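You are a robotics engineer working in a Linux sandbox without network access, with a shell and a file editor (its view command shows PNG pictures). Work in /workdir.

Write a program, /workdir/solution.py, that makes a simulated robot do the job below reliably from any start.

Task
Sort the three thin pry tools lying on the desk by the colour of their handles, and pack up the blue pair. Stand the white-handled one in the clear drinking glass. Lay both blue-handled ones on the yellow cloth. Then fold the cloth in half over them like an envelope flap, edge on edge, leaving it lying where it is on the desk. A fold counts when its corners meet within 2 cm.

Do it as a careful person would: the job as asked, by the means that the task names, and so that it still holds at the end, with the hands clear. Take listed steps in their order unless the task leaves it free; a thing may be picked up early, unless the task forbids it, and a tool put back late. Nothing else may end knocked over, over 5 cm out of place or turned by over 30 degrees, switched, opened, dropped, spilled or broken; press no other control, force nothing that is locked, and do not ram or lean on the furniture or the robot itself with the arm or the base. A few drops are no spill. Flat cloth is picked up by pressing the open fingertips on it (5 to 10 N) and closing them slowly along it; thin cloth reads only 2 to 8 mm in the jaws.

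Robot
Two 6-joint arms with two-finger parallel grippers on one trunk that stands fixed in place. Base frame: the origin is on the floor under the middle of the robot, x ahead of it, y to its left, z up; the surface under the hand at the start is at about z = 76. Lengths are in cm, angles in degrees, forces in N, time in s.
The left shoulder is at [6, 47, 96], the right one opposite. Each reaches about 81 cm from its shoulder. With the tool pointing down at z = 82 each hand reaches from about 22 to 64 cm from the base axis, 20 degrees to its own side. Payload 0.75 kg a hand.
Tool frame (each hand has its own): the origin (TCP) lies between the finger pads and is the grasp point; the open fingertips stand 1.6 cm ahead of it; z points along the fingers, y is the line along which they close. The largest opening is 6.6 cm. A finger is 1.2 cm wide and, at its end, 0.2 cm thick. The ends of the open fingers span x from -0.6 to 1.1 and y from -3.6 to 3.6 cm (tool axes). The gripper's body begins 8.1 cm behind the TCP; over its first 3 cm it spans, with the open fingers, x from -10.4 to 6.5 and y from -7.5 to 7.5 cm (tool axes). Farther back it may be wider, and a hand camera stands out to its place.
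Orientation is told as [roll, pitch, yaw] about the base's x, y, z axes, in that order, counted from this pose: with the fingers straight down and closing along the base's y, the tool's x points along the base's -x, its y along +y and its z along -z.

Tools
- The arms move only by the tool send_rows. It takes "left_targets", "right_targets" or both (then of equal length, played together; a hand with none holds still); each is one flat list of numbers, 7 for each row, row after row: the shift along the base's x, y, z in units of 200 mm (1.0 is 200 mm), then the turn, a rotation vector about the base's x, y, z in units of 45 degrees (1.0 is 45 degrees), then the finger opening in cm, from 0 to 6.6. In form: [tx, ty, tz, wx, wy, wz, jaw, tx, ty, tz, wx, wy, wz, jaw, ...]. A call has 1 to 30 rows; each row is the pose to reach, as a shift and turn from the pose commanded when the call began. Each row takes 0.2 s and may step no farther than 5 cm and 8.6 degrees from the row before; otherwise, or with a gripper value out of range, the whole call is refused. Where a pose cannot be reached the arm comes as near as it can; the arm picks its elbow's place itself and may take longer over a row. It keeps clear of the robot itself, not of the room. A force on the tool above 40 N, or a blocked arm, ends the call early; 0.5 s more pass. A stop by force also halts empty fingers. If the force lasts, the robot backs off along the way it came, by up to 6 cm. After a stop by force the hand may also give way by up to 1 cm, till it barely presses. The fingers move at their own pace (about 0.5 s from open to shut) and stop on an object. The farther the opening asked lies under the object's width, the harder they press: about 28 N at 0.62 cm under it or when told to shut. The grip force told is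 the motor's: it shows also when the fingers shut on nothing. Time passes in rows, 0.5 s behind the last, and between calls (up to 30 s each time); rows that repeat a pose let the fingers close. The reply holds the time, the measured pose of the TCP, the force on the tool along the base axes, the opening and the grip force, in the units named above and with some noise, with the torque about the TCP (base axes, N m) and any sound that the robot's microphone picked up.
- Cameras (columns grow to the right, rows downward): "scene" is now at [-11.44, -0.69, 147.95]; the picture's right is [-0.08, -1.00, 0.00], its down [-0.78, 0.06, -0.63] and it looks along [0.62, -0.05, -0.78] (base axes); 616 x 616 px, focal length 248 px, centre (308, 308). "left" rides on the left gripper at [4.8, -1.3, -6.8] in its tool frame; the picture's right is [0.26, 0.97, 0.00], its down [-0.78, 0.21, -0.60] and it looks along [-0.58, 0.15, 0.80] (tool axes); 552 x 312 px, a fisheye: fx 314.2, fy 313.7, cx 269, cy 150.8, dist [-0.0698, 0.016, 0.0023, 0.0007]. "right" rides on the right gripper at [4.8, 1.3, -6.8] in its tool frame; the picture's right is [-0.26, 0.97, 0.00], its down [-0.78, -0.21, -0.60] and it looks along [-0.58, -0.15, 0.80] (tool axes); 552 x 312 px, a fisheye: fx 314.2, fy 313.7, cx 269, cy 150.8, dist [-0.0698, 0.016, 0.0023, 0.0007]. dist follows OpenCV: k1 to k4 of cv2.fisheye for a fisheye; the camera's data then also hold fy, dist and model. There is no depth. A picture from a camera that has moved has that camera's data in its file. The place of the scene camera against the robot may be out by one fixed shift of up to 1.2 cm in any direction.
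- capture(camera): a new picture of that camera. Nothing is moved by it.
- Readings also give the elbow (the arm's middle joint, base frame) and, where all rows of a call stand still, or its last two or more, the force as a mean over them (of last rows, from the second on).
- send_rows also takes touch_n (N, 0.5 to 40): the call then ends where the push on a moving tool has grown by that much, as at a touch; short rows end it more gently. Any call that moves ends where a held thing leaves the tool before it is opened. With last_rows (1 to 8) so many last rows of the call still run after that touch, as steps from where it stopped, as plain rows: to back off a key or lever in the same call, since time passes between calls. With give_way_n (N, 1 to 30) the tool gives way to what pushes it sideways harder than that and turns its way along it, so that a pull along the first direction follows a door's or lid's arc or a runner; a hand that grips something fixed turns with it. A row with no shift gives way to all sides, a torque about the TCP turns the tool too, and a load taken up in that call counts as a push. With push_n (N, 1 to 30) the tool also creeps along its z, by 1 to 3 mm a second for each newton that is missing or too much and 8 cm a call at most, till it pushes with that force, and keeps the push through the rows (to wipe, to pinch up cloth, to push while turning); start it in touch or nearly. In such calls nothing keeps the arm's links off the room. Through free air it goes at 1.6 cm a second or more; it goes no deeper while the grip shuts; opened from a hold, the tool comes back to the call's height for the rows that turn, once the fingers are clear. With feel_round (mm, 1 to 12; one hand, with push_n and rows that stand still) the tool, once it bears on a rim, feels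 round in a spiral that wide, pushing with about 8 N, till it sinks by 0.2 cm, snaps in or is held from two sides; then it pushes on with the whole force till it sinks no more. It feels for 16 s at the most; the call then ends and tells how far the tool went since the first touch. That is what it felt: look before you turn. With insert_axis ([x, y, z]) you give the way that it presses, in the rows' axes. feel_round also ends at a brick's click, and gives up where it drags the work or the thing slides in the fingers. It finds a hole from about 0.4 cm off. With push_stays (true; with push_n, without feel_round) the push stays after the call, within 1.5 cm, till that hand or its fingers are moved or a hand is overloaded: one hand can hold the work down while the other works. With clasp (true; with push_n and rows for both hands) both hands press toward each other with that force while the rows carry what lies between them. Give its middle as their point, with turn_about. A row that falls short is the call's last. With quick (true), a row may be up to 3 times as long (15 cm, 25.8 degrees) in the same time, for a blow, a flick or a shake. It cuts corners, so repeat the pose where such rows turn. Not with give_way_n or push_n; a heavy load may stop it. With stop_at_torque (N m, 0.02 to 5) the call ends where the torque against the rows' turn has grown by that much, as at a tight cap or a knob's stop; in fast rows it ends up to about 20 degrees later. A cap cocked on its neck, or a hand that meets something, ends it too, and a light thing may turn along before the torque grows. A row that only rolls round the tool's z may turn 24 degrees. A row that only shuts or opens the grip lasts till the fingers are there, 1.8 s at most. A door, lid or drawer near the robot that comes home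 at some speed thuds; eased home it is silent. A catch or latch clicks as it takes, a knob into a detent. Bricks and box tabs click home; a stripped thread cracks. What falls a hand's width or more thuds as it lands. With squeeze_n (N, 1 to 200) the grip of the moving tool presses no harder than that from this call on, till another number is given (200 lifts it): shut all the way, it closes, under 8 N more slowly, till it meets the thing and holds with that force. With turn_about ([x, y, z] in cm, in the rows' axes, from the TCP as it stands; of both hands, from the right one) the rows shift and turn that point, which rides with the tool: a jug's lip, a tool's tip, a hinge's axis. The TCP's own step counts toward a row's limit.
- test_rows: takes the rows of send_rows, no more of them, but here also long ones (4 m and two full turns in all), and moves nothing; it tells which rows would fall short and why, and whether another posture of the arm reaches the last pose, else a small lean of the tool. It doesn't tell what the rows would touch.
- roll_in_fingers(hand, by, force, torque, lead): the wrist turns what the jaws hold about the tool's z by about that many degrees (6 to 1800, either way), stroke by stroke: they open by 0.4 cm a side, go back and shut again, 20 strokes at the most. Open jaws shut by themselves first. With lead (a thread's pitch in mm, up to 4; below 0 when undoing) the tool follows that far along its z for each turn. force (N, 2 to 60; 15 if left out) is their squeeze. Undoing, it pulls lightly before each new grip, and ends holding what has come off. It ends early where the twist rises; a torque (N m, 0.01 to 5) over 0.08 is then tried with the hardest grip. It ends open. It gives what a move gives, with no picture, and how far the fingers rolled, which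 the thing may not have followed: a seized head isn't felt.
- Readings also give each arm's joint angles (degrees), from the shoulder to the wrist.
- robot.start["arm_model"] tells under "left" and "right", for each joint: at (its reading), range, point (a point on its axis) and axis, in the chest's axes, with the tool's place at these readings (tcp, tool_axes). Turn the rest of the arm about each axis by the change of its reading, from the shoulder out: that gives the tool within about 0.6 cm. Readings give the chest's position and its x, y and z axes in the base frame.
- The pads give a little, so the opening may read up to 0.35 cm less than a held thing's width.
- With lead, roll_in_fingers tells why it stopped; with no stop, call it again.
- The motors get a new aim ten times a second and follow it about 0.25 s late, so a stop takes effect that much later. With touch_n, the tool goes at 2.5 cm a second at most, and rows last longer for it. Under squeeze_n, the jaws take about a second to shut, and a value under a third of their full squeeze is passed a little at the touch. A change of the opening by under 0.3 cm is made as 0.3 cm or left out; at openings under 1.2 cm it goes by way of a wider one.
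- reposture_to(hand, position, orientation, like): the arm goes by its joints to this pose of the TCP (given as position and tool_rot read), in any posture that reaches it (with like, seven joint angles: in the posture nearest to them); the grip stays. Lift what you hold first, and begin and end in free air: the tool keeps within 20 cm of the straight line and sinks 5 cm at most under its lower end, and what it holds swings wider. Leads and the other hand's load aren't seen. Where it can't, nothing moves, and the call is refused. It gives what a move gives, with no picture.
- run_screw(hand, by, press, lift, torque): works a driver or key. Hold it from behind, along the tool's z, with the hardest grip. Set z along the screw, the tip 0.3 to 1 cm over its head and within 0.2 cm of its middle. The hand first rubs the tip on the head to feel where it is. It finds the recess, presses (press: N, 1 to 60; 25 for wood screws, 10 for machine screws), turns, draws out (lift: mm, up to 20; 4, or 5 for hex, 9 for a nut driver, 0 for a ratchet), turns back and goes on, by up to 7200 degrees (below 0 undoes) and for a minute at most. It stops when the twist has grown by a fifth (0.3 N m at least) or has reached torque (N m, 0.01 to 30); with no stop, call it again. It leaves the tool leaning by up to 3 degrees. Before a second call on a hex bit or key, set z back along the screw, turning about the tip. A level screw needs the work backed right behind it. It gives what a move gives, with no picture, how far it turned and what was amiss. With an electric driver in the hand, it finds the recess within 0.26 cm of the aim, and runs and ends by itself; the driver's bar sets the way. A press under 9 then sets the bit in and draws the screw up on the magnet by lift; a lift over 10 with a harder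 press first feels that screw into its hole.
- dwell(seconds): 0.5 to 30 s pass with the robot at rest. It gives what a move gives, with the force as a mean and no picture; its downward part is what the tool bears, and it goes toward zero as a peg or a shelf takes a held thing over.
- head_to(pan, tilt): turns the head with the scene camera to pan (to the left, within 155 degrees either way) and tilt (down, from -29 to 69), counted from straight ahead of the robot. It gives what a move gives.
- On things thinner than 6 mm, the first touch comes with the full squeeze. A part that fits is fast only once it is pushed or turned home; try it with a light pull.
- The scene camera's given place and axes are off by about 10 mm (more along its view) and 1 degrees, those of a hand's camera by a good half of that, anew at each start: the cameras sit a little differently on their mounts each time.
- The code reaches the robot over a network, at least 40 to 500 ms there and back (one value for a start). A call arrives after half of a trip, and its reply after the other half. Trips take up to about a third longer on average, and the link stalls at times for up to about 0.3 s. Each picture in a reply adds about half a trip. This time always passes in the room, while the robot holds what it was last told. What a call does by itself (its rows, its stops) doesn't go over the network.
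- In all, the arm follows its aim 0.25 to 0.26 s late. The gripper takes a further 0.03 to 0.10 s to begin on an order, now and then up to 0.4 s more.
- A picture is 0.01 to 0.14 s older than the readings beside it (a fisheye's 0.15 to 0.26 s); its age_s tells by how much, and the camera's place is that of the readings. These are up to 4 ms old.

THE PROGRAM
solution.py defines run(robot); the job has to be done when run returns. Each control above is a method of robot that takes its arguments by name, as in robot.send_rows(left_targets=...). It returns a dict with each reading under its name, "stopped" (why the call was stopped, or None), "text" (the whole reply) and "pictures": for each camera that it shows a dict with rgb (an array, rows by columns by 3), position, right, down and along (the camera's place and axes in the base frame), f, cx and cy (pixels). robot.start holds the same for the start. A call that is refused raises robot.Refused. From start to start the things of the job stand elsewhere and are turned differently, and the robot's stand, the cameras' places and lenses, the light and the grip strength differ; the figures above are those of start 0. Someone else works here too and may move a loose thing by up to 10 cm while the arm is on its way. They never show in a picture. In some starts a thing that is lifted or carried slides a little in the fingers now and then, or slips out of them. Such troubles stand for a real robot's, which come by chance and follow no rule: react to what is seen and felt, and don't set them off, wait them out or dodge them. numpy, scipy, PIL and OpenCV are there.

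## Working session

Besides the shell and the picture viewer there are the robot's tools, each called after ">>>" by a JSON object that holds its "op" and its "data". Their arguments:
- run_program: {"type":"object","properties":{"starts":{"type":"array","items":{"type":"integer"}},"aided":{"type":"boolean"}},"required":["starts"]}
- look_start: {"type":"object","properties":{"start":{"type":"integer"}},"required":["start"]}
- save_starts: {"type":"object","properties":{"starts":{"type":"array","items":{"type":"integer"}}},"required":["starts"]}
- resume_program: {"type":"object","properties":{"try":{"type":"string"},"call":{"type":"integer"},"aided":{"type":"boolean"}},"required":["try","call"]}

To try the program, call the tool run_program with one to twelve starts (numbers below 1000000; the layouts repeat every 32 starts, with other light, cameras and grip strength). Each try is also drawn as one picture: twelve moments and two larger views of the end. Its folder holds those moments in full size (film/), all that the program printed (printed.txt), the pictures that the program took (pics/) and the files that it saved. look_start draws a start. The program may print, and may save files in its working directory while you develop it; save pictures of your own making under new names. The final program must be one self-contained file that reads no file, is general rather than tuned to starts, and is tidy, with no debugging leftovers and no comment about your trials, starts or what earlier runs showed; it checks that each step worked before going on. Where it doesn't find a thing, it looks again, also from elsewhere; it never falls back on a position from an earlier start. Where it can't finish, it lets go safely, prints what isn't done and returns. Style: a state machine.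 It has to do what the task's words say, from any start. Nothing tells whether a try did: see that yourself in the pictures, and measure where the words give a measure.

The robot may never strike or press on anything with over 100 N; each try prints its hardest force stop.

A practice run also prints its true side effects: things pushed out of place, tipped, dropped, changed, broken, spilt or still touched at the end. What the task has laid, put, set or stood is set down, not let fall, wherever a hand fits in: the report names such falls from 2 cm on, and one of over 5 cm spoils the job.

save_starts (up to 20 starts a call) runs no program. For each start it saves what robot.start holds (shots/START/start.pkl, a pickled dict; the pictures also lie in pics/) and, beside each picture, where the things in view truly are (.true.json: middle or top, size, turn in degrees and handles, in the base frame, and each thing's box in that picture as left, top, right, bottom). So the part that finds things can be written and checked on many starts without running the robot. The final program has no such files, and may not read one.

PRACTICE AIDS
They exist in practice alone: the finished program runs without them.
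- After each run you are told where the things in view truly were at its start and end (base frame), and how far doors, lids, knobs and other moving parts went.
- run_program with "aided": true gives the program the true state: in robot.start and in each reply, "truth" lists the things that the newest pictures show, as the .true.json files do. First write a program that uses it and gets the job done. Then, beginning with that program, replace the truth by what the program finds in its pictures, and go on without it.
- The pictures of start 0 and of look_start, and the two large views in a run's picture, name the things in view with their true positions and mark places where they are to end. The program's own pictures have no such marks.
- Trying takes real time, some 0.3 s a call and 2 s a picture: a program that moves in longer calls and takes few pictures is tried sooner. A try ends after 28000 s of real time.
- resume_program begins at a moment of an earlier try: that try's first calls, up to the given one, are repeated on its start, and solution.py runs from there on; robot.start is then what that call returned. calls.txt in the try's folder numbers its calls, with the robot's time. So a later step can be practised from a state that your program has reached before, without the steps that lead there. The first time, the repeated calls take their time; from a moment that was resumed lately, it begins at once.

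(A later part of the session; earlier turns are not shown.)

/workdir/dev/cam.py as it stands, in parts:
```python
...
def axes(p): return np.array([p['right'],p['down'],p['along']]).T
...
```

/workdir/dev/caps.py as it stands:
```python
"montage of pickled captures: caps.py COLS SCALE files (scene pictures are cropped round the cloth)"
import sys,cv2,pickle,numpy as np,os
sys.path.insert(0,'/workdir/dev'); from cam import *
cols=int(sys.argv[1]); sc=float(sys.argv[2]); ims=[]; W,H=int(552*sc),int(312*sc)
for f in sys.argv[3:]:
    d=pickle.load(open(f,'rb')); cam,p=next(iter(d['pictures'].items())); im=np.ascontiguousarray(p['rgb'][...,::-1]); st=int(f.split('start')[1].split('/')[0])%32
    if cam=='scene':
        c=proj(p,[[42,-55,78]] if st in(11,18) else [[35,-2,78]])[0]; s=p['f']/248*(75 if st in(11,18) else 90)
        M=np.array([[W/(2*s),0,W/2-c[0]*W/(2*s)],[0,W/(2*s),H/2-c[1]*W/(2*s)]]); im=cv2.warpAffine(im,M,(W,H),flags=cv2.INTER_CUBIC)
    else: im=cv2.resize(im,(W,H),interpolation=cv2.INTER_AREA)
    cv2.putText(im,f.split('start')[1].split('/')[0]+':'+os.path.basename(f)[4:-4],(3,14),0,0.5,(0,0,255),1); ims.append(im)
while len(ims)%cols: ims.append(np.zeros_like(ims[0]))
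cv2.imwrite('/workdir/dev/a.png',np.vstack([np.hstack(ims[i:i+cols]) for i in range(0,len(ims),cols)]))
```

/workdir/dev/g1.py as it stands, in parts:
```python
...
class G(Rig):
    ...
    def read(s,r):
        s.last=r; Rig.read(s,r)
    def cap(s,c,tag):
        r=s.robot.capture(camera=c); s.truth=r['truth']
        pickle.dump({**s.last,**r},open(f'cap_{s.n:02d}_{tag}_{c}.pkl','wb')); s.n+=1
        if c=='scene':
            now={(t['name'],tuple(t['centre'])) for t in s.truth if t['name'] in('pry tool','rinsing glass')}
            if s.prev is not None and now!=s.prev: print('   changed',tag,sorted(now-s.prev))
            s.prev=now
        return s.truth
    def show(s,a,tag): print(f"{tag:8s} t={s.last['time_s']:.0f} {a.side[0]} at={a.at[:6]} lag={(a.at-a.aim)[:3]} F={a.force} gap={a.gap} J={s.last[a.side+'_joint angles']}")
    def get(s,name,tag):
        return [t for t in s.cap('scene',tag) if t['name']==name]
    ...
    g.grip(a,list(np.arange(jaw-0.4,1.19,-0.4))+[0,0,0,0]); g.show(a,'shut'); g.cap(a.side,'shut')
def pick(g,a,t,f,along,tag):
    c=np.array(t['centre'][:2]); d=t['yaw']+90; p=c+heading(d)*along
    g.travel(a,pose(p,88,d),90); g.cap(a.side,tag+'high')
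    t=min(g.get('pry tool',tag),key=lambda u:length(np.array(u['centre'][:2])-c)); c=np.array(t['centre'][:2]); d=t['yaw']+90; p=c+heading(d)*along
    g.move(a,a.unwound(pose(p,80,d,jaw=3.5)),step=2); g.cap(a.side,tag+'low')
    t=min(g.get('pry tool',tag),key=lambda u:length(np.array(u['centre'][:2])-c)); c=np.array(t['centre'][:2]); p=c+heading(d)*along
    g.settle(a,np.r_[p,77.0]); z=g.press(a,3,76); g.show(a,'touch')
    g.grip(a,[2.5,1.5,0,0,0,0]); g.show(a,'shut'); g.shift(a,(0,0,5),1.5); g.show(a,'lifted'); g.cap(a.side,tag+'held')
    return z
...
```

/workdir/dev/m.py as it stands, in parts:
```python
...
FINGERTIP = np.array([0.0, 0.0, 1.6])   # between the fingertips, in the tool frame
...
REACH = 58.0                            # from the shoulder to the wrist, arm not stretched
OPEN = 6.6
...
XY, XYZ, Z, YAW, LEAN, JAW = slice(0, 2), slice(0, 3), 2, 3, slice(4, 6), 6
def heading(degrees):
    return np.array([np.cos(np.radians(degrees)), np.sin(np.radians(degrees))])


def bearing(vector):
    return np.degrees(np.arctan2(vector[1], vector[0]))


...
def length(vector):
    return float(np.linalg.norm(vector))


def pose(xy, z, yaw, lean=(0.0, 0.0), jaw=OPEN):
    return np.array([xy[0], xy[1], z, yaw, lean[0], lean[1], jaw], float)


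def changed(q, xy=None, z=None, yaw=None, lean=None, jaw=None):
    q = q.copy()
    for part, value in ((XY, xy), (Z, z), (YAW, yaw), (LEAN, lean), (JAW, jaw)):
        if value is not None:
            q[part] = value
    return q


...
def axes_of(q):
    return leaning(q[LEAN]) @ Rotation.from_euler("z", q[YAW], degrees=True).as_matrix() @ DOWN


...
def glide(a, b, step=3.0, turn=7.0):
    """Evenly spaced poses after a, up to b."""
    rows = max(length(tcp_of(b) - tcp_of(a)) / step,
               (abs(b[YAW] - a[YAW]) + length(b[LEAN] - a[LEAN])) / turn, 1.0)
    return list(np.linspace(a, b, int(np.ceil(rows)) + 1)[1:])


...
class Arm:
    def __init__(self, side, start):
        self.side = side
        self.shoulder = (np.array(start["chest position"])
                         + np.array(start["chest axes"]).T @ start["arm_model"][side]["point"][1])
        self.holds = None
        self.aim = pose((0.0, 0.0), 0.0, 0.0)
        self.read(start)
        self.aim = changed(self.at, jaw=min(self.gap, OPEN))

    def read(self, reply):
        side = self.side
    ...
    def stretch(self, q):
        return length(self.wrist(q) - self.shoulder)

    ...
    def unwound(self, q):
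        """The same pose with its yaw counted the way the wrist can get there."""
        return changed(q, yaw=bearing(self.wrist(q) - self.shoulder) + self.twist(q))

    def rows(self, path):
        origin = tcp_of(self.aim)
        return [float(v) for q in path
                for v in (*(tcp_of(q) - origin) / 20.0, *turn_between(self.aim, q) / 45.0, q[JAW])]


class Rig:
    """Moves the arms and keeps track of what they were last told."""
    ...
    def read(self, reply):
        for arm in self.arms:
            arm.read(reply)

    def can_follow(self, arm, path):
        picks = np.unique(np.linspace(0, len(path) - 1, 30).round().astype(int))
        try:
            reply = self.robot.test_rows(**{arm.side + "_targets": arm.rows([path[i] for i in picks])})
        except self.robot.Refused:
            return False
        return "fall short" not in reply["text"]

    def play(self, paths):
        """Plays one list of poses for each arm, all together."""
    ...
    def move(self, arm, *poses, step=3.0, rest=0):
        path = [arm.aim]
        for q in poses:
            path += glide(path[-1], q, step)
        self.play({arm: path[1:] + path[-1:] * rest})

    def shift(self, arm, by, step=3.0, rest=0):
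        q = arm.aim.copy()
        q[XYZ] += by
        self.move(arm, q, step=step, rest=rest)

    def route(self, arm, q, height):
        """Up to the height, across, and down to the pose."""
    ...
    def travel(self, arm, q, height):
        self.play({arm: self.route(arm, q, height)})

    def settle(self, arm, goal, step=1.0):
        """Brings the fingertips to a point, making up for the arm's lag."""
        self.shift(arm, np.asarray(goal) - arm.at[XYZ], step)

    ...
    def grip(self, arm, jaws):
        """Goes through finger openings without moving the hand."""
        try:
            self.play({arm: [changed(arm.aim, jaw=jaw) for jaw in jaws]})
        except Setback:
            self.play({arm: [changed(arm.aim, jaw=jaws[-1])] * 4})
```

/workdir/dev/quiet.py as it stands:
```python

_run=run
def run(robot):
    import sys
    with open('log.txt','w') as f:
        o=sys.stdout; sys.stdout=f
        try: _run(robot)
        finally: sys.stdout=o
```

View /workdir/dev/a.png

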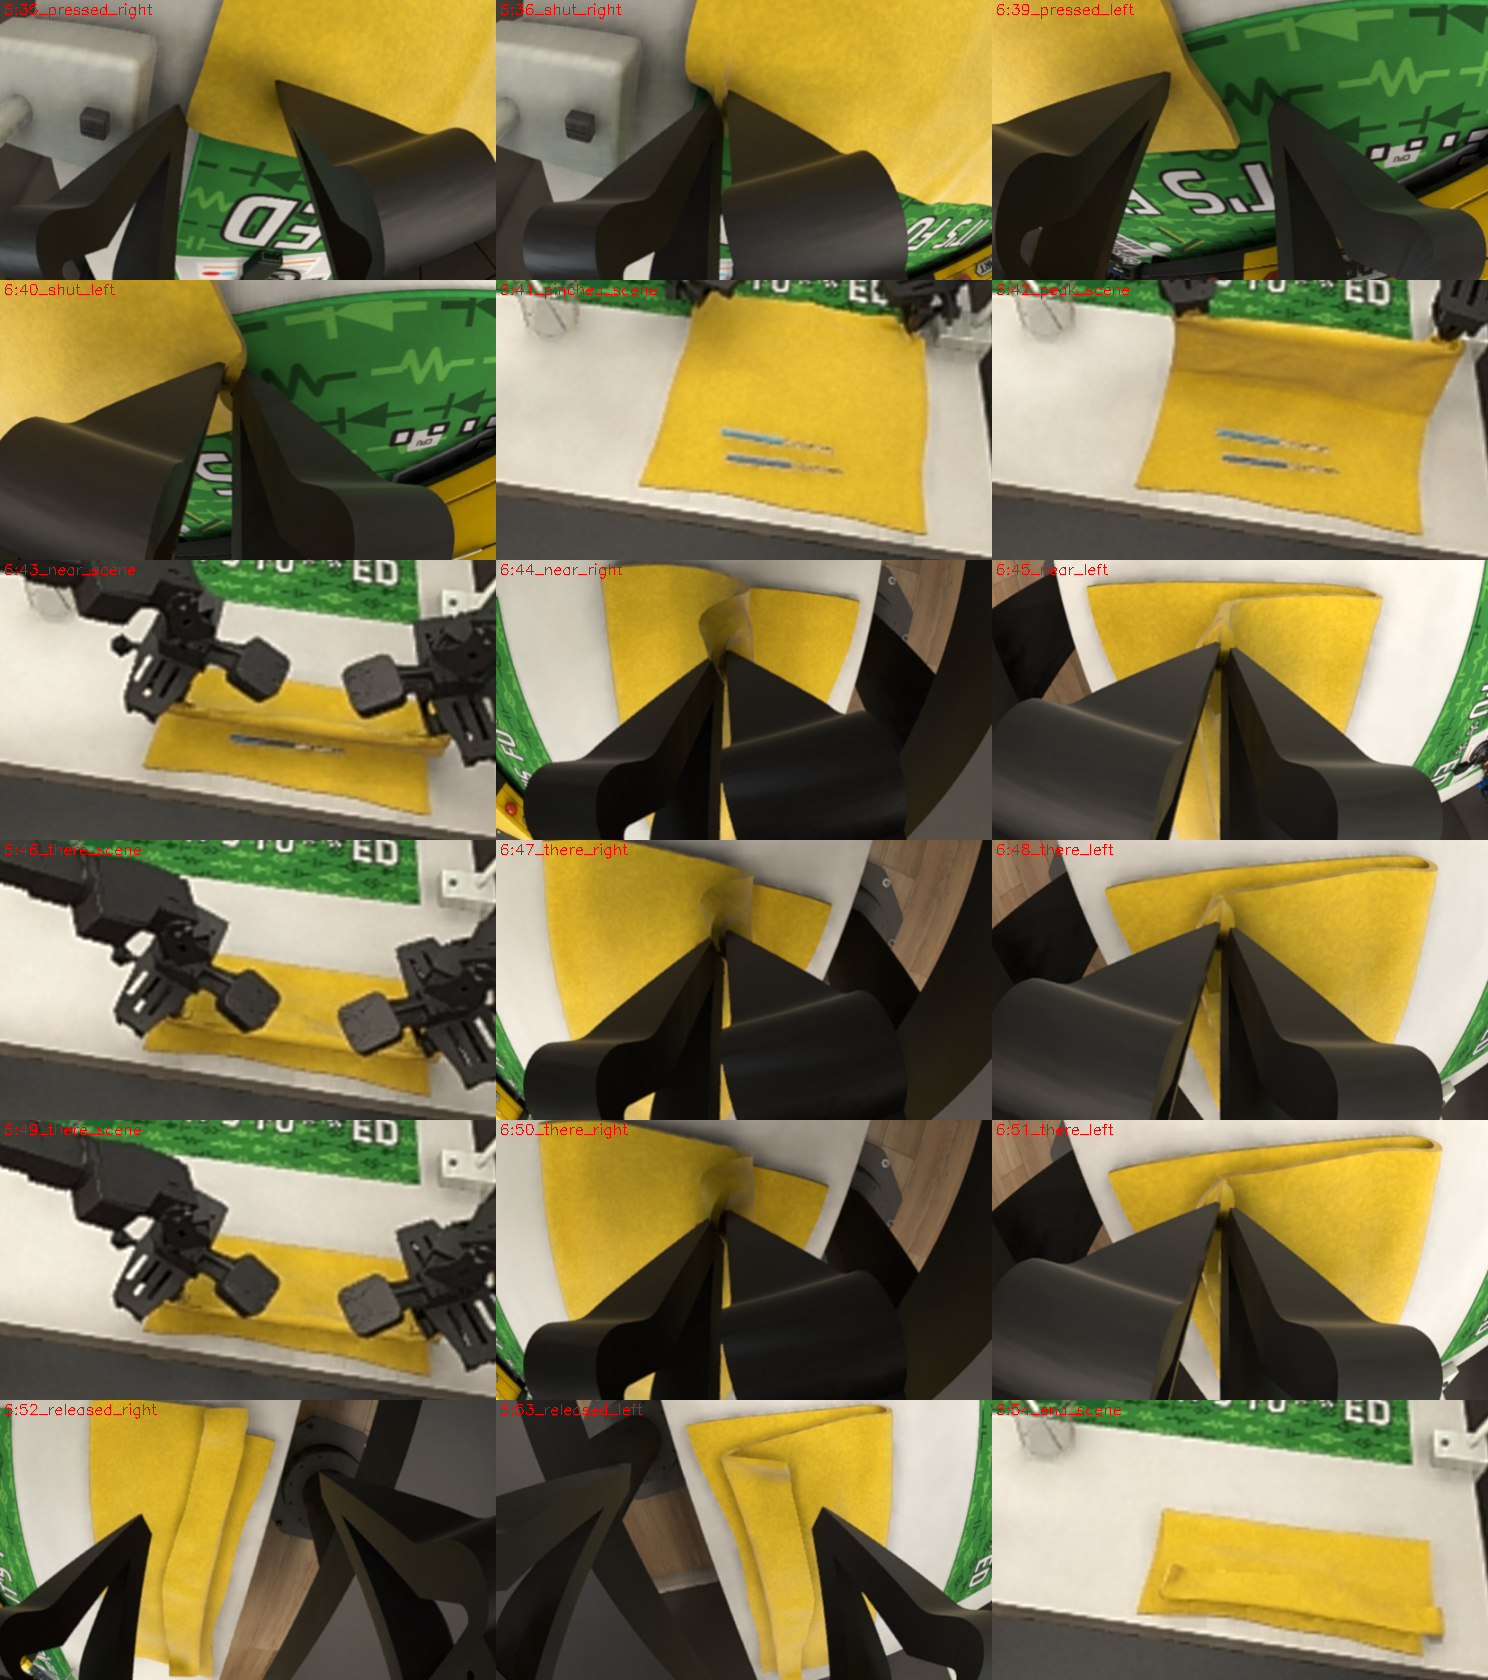

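```bash
cd /workdir
r=runs/021_start6; s=runs/021_start21; python3 dev/caps.py 3 0.9 $r/cap_01* $r/cap_02* $r/cap_03* $s/cap_01* $s/cap_02* $s/cap_03* $r/cap_05* $r/cap_07* $r/cap_09* $r/cap_11* $r/cap_12* $r/cap_16* $s/cap_33* $s/cap_37* $s/cap_24*
```

```text
(no output)
```

View /workdir/dev/a.png

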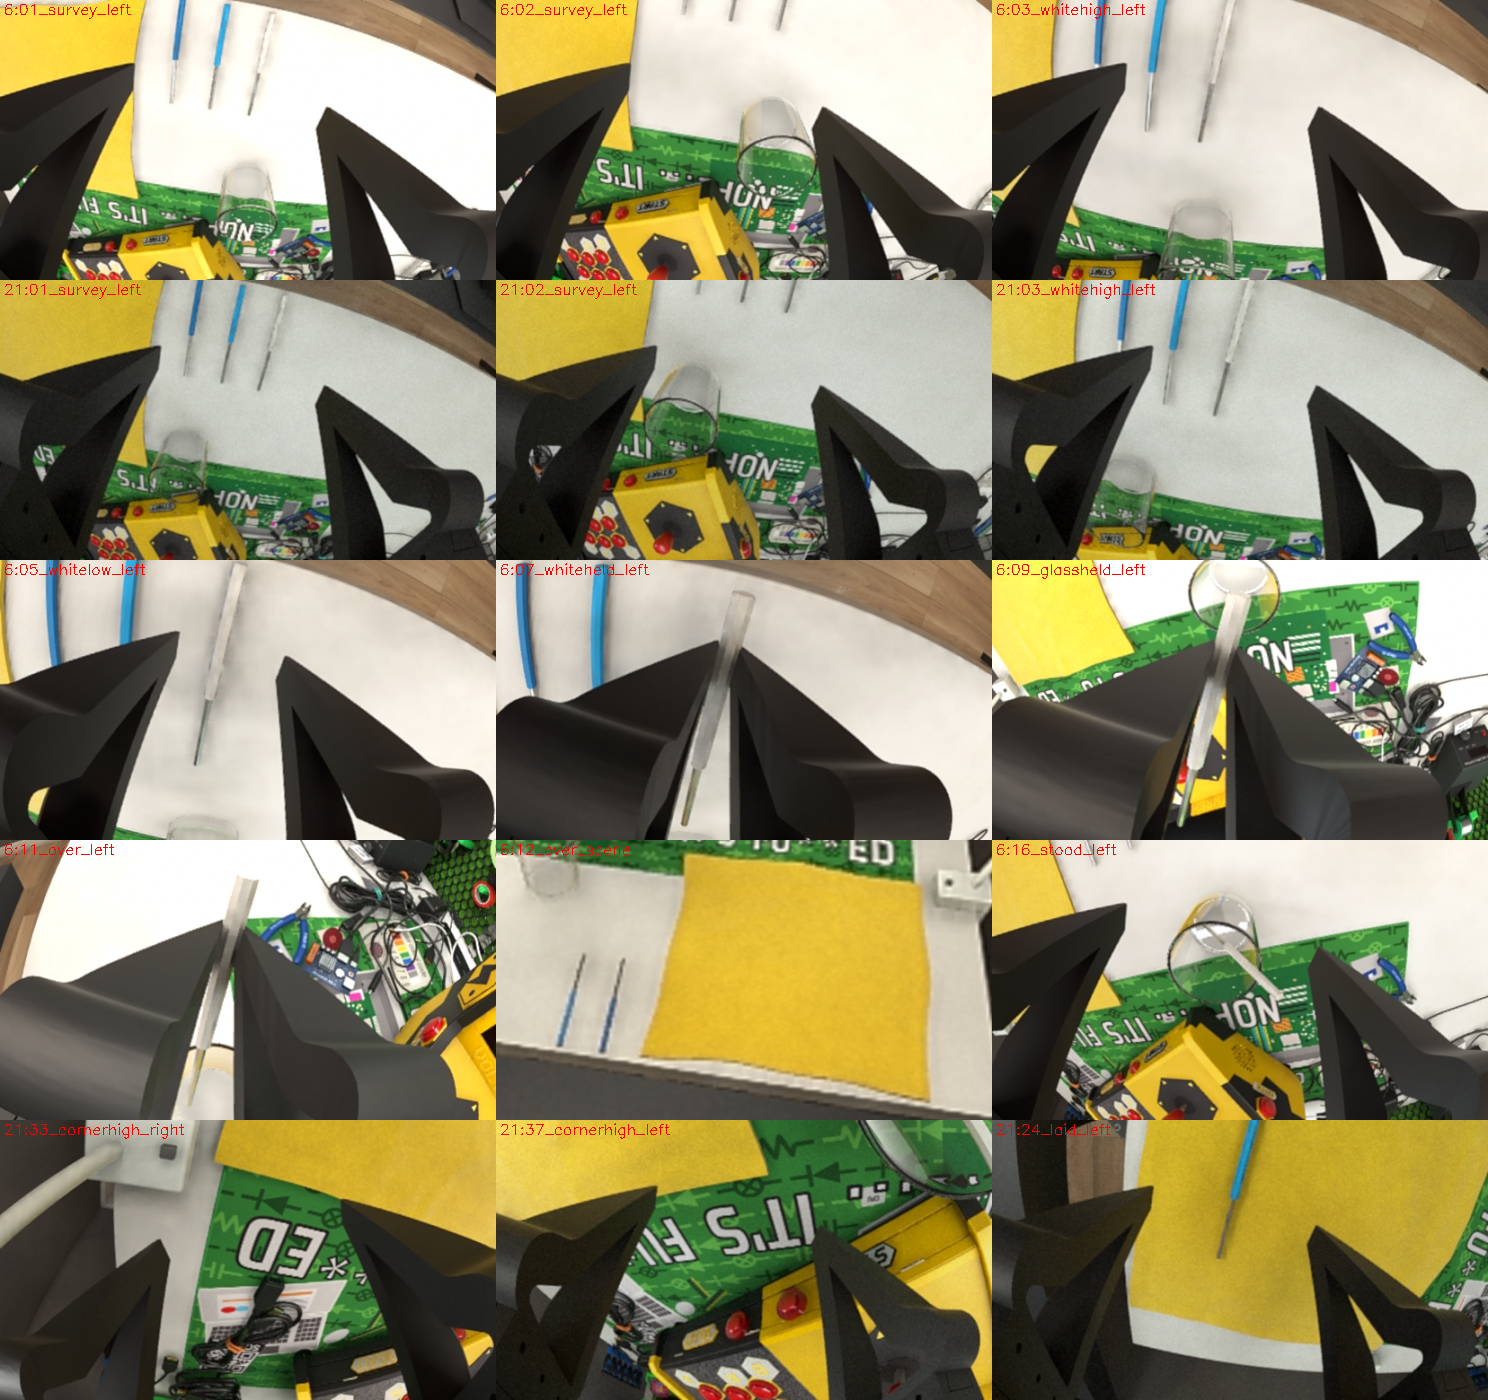

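```bash
cd /workdir; python3 - <<'EOF'
s=open('dev/m.py').read()
s=s.replace('''        self.aim = changed(self.at, jaw=min(self.gap, OPEN))
''','''        self.aim = changed(self.at, jaw=min(self.gap, OPEN))
        self.eye = self.axes.T @ (np.array(start["pictures"][side]["position"]) - self.tcp)
''')
s=s.replace('''    def rows(self, path):''','''    def viewpoint(self, point, distance, yaw, off_fingers=27.0, jaw=OPEN):
        """The steepest pose in reach whose camera sees the point so many degrees off the fingers' axis."""
        ray = np.array([-np.sin(np.radians(off_fingers)), -self.eye[1] / 10.0, np.cos(np.radians(off_fingers))])
        for slant in range(16, 52, 3):
            q = pose((0.0, 0.0), 0.0, yaw, (slant - off_fingers) * heading(yaw), jaw)
            q[XYZ] = point - axes_of(q) @ (self.eye - FINGERTIP + distance * ray)
            if self.stretch(q) < REACH - 1.0:
                break
        return self.unwound(q)

    def rows(self, path):''')
open('dev/m.py','w').write(s)
g=open('dev/g1.py').read()
head=g[:g.index('def pick(')]
head=head.replace('''        s.last=r; Rig.read(s,r)
''','''        s.last=r; Rig.read(s,r)
        now=[(t['name'],np.array(t['centre']),t.get('yaw')) for t in r.get('truth',[]) if t['name'] in('pry tool','rinsing glass')]
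        if not hasattr(s,'known'): s.known=[np.array(t['centre']) for t in s.robot.start['truth'] if t['name'] in('pry tool','rinsing glass')]
        for n,c,y in now:
            if min(length(c-k) for k in s.known)>1.5 and min(length(c-a.tcp) for a in s.arms)>8:
                print('MOVED',r['time_s'],n,c,y,[a.tcp for a in s.arms])
            s.known.append(c)
''').replace("print('   changed',tag,sorted(now-s.prev))","pass")
body='''
def touch(g,a,surface):
    L=[]
    g.settle(a,np.r_[a.at[XY],surface+1.3]); g.shift(a,(0,0,-0.3),rest=2); f0,l0=a.force[2],a.at[Z]-a.aim[Z]
    for i in range(16):
        g.shift(a,(0,0,-0.25),rest=2); lag=a.at[Z]-a.aim[Z]; L.append((round(float(a.at[Z]),2),round(float(lag),2),round(float(a.force[2]),1)))
        if lag-l0<0.08 or a.at[Z]>surface+1.0: f0,l0=min(a.force[2],f0+1),lag
        elif a.force[2]-f0>2: break
    print('  steps',L); z=a.at[Z]; L=[]
    for i in range(3):
        g.move(a,changed(a.aim,z=z+0.3*i),rest=2); L.append((round(float(a.at[Z]),2),round(float(a.at[Z]-a.aim[Z]),2),round(float(a.force[2]),1)))
        if a.at[Z]>z+0.04: break
    print('  ease',L); return z
def pick(g,a,t,f,along,tag):
    def again(t): return min(g.get('pry tool',tag),key=lambda u:length(np.array(u['centre'][:2])-t['centre'][:2]))
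    g.travel(a,a.viewpoint(np.array(t['centre']),20,t['yaw']+90,30),90); g.cap(a.side,tag+'high')
    t=again(t); c=np.array(t['centre'][:2]); d=t['yaw']+90; p=c+heading(d)*along
    g.move(a,a.unwound(pose(p,80,d,jaw=4)),step=2); g.cap(a.side,tag+'low')
    t=again(t); c=np.array(t['centre'][:2]); p=c+heading(d)*along
    g.settle(a,np.r_[p,78.0]); z=touch(g,a,76); g.show(a,'touch')
    g.grip(a,[3,2,1.2,0,0,0,0]); g.show(a,'shut'); g.shift(a,(0,0,5),1.5); g.cap(a.side,tag+'held')
    return z
def run(robot):
    g=G(robot); g.last=robot.start; L,R=g.arms
    T=robot.start['truth']; cl=next(t for t in T if 'cloth' in t['name']); c=np.array(cl['own_corners'])[:,:2]
    f=bearing(c[2]+c[3]-c[0]-c[1]); ex,ey=heading(f),heading(f+90); turned=abs(f)>20; a=R if turned else L
    g.play({h:g.route(h,pose(h.shoulder[XY]+30*heading(-30*np.sign(h.shoulder[1])),103,0),100) for h in g.arms})
    aim=np.r_[c[0]+12*ex,76]-robot.start['pictures']['scene']['position']
    g.read(robot.head_to(pan=bearing(aim),tilt=np.degrees(np.arctan2(-aim[2],length(aim[XY])))))
    tools=sorted(g.get('pry tool','parked'),key=lambda t:-ey@t['centre'][:2]); mid=np.array(tools[1]['centre'])
    g.travel(a,a.viewpoint(mid,32,f,25),99); g.cap(a.side,'survey')
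    gl=np.array(g.get('rinsing glass','glass')[0]['centre'][:2]); az=bearing(gl-a.shoulder[XY])
    g.travel(a,a.viewpoint(np.r_[gl,85.2],24,az,26),97); g.cap(a.side,'glass')
    z=pick(g,a,tools[0],f,-4.0,'white')
    gl=np.array(g.get('rinsing glass','glass')[0]['centre'][:2])
    g.travel(a,a.viewpoint(np.r_[gl,85.2],28,az,17,0),95); g.cap(a.side,'glassheld')
    gl=np.array(g.get('rinsing glass','glass')[0]['centre'][:2])
    tip=np.array([-10.75,0,-0.35])
    for phi in f+np.array([90,75,60,45,30,15]):
        q=pose((0,0),0,phi+180,68*heading(phi),0); q[XYZ]=np.r_[gl-1.1*heading(phi),77.6]-axes_of(q)@tip; q=a.unwound(q)
        up=changed(q,z=q[Z]+11); path=g.route(a,up,up[Z])
        if a.stretch(q)<56 and g.can_follow(a,path+glide(up,q)): break
    g.play({a:path}); g.cap(a.side,'over'); g.cap('scene','over')
    g.shift(a,np.r_[(q-a.at)[XY],-4],1.5); g.settle(a,q[XYZ]+[0,0,3]); g.settle(a,q[XYZ],0.6); g.cap(a.side,'in'); print('phi',phi-f,'in',[(t['centre']-np.r_[gl,0],t['tilt'],t['foot_top_z']) for t in g.get('pry tool','in') if t['tilt']<80])
    g.grip(a,[1.3,1.6,2,2.5,3.5,3.5]); g.cap(a.side,'letgo')
    g.shift(a,-axes_of(a.aim)[:,2]*4+[0,0,2],1.5); g.move(a,changed(a.aim,z=99,jaw=OPEN))
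    g.travel(a,a.viewpoint(np.r_[gl,85.2],24,az,26),97); g.cap(a.side,'stood')
    for i,t in enumerate(tools[1:]):
        z=pick(g,a,t,f,-2.5,'blue')
        c=np.array(g.get('microfibre cloth','blue')[0]['own_corners'])[:,:2]
        for s in np.arange(13.5,5,-0.5):
            q=pose(c[0]+(9.5-3*i)*ex-s*ey,z+0.4,f-90,jaw=0)
            if a.stretch(q)<57: break
        g.travel(a,changed(q,z=79),80.5); g.settle(a,q[XYZ]+[0,0,1.8]); touch(g,a,76.4)
        g.grip(a,[1.3,1.6,2,2]); g.shift(a,(0,0,5),1.5); g.travel(a,a.viewpoint(np.r_[q[XY]-2.5*ey,76.5],26,f-90,30),85); g.cap(a.side,'laid')
    g.play({h:g.route(h,pose(h.shoulder[XY]+30*heading(-30*np.sign(h.shoulder[1])),103,0),100) for h in g.arms}); g.cap('scene','end')
'''
open('dev/g2.py','w').write(head+body)
EOF
cat dev/m.py dev/g2.py dev/quiet.py > solution.py; python3 -c "import solution"
```

```text
(no output)
```

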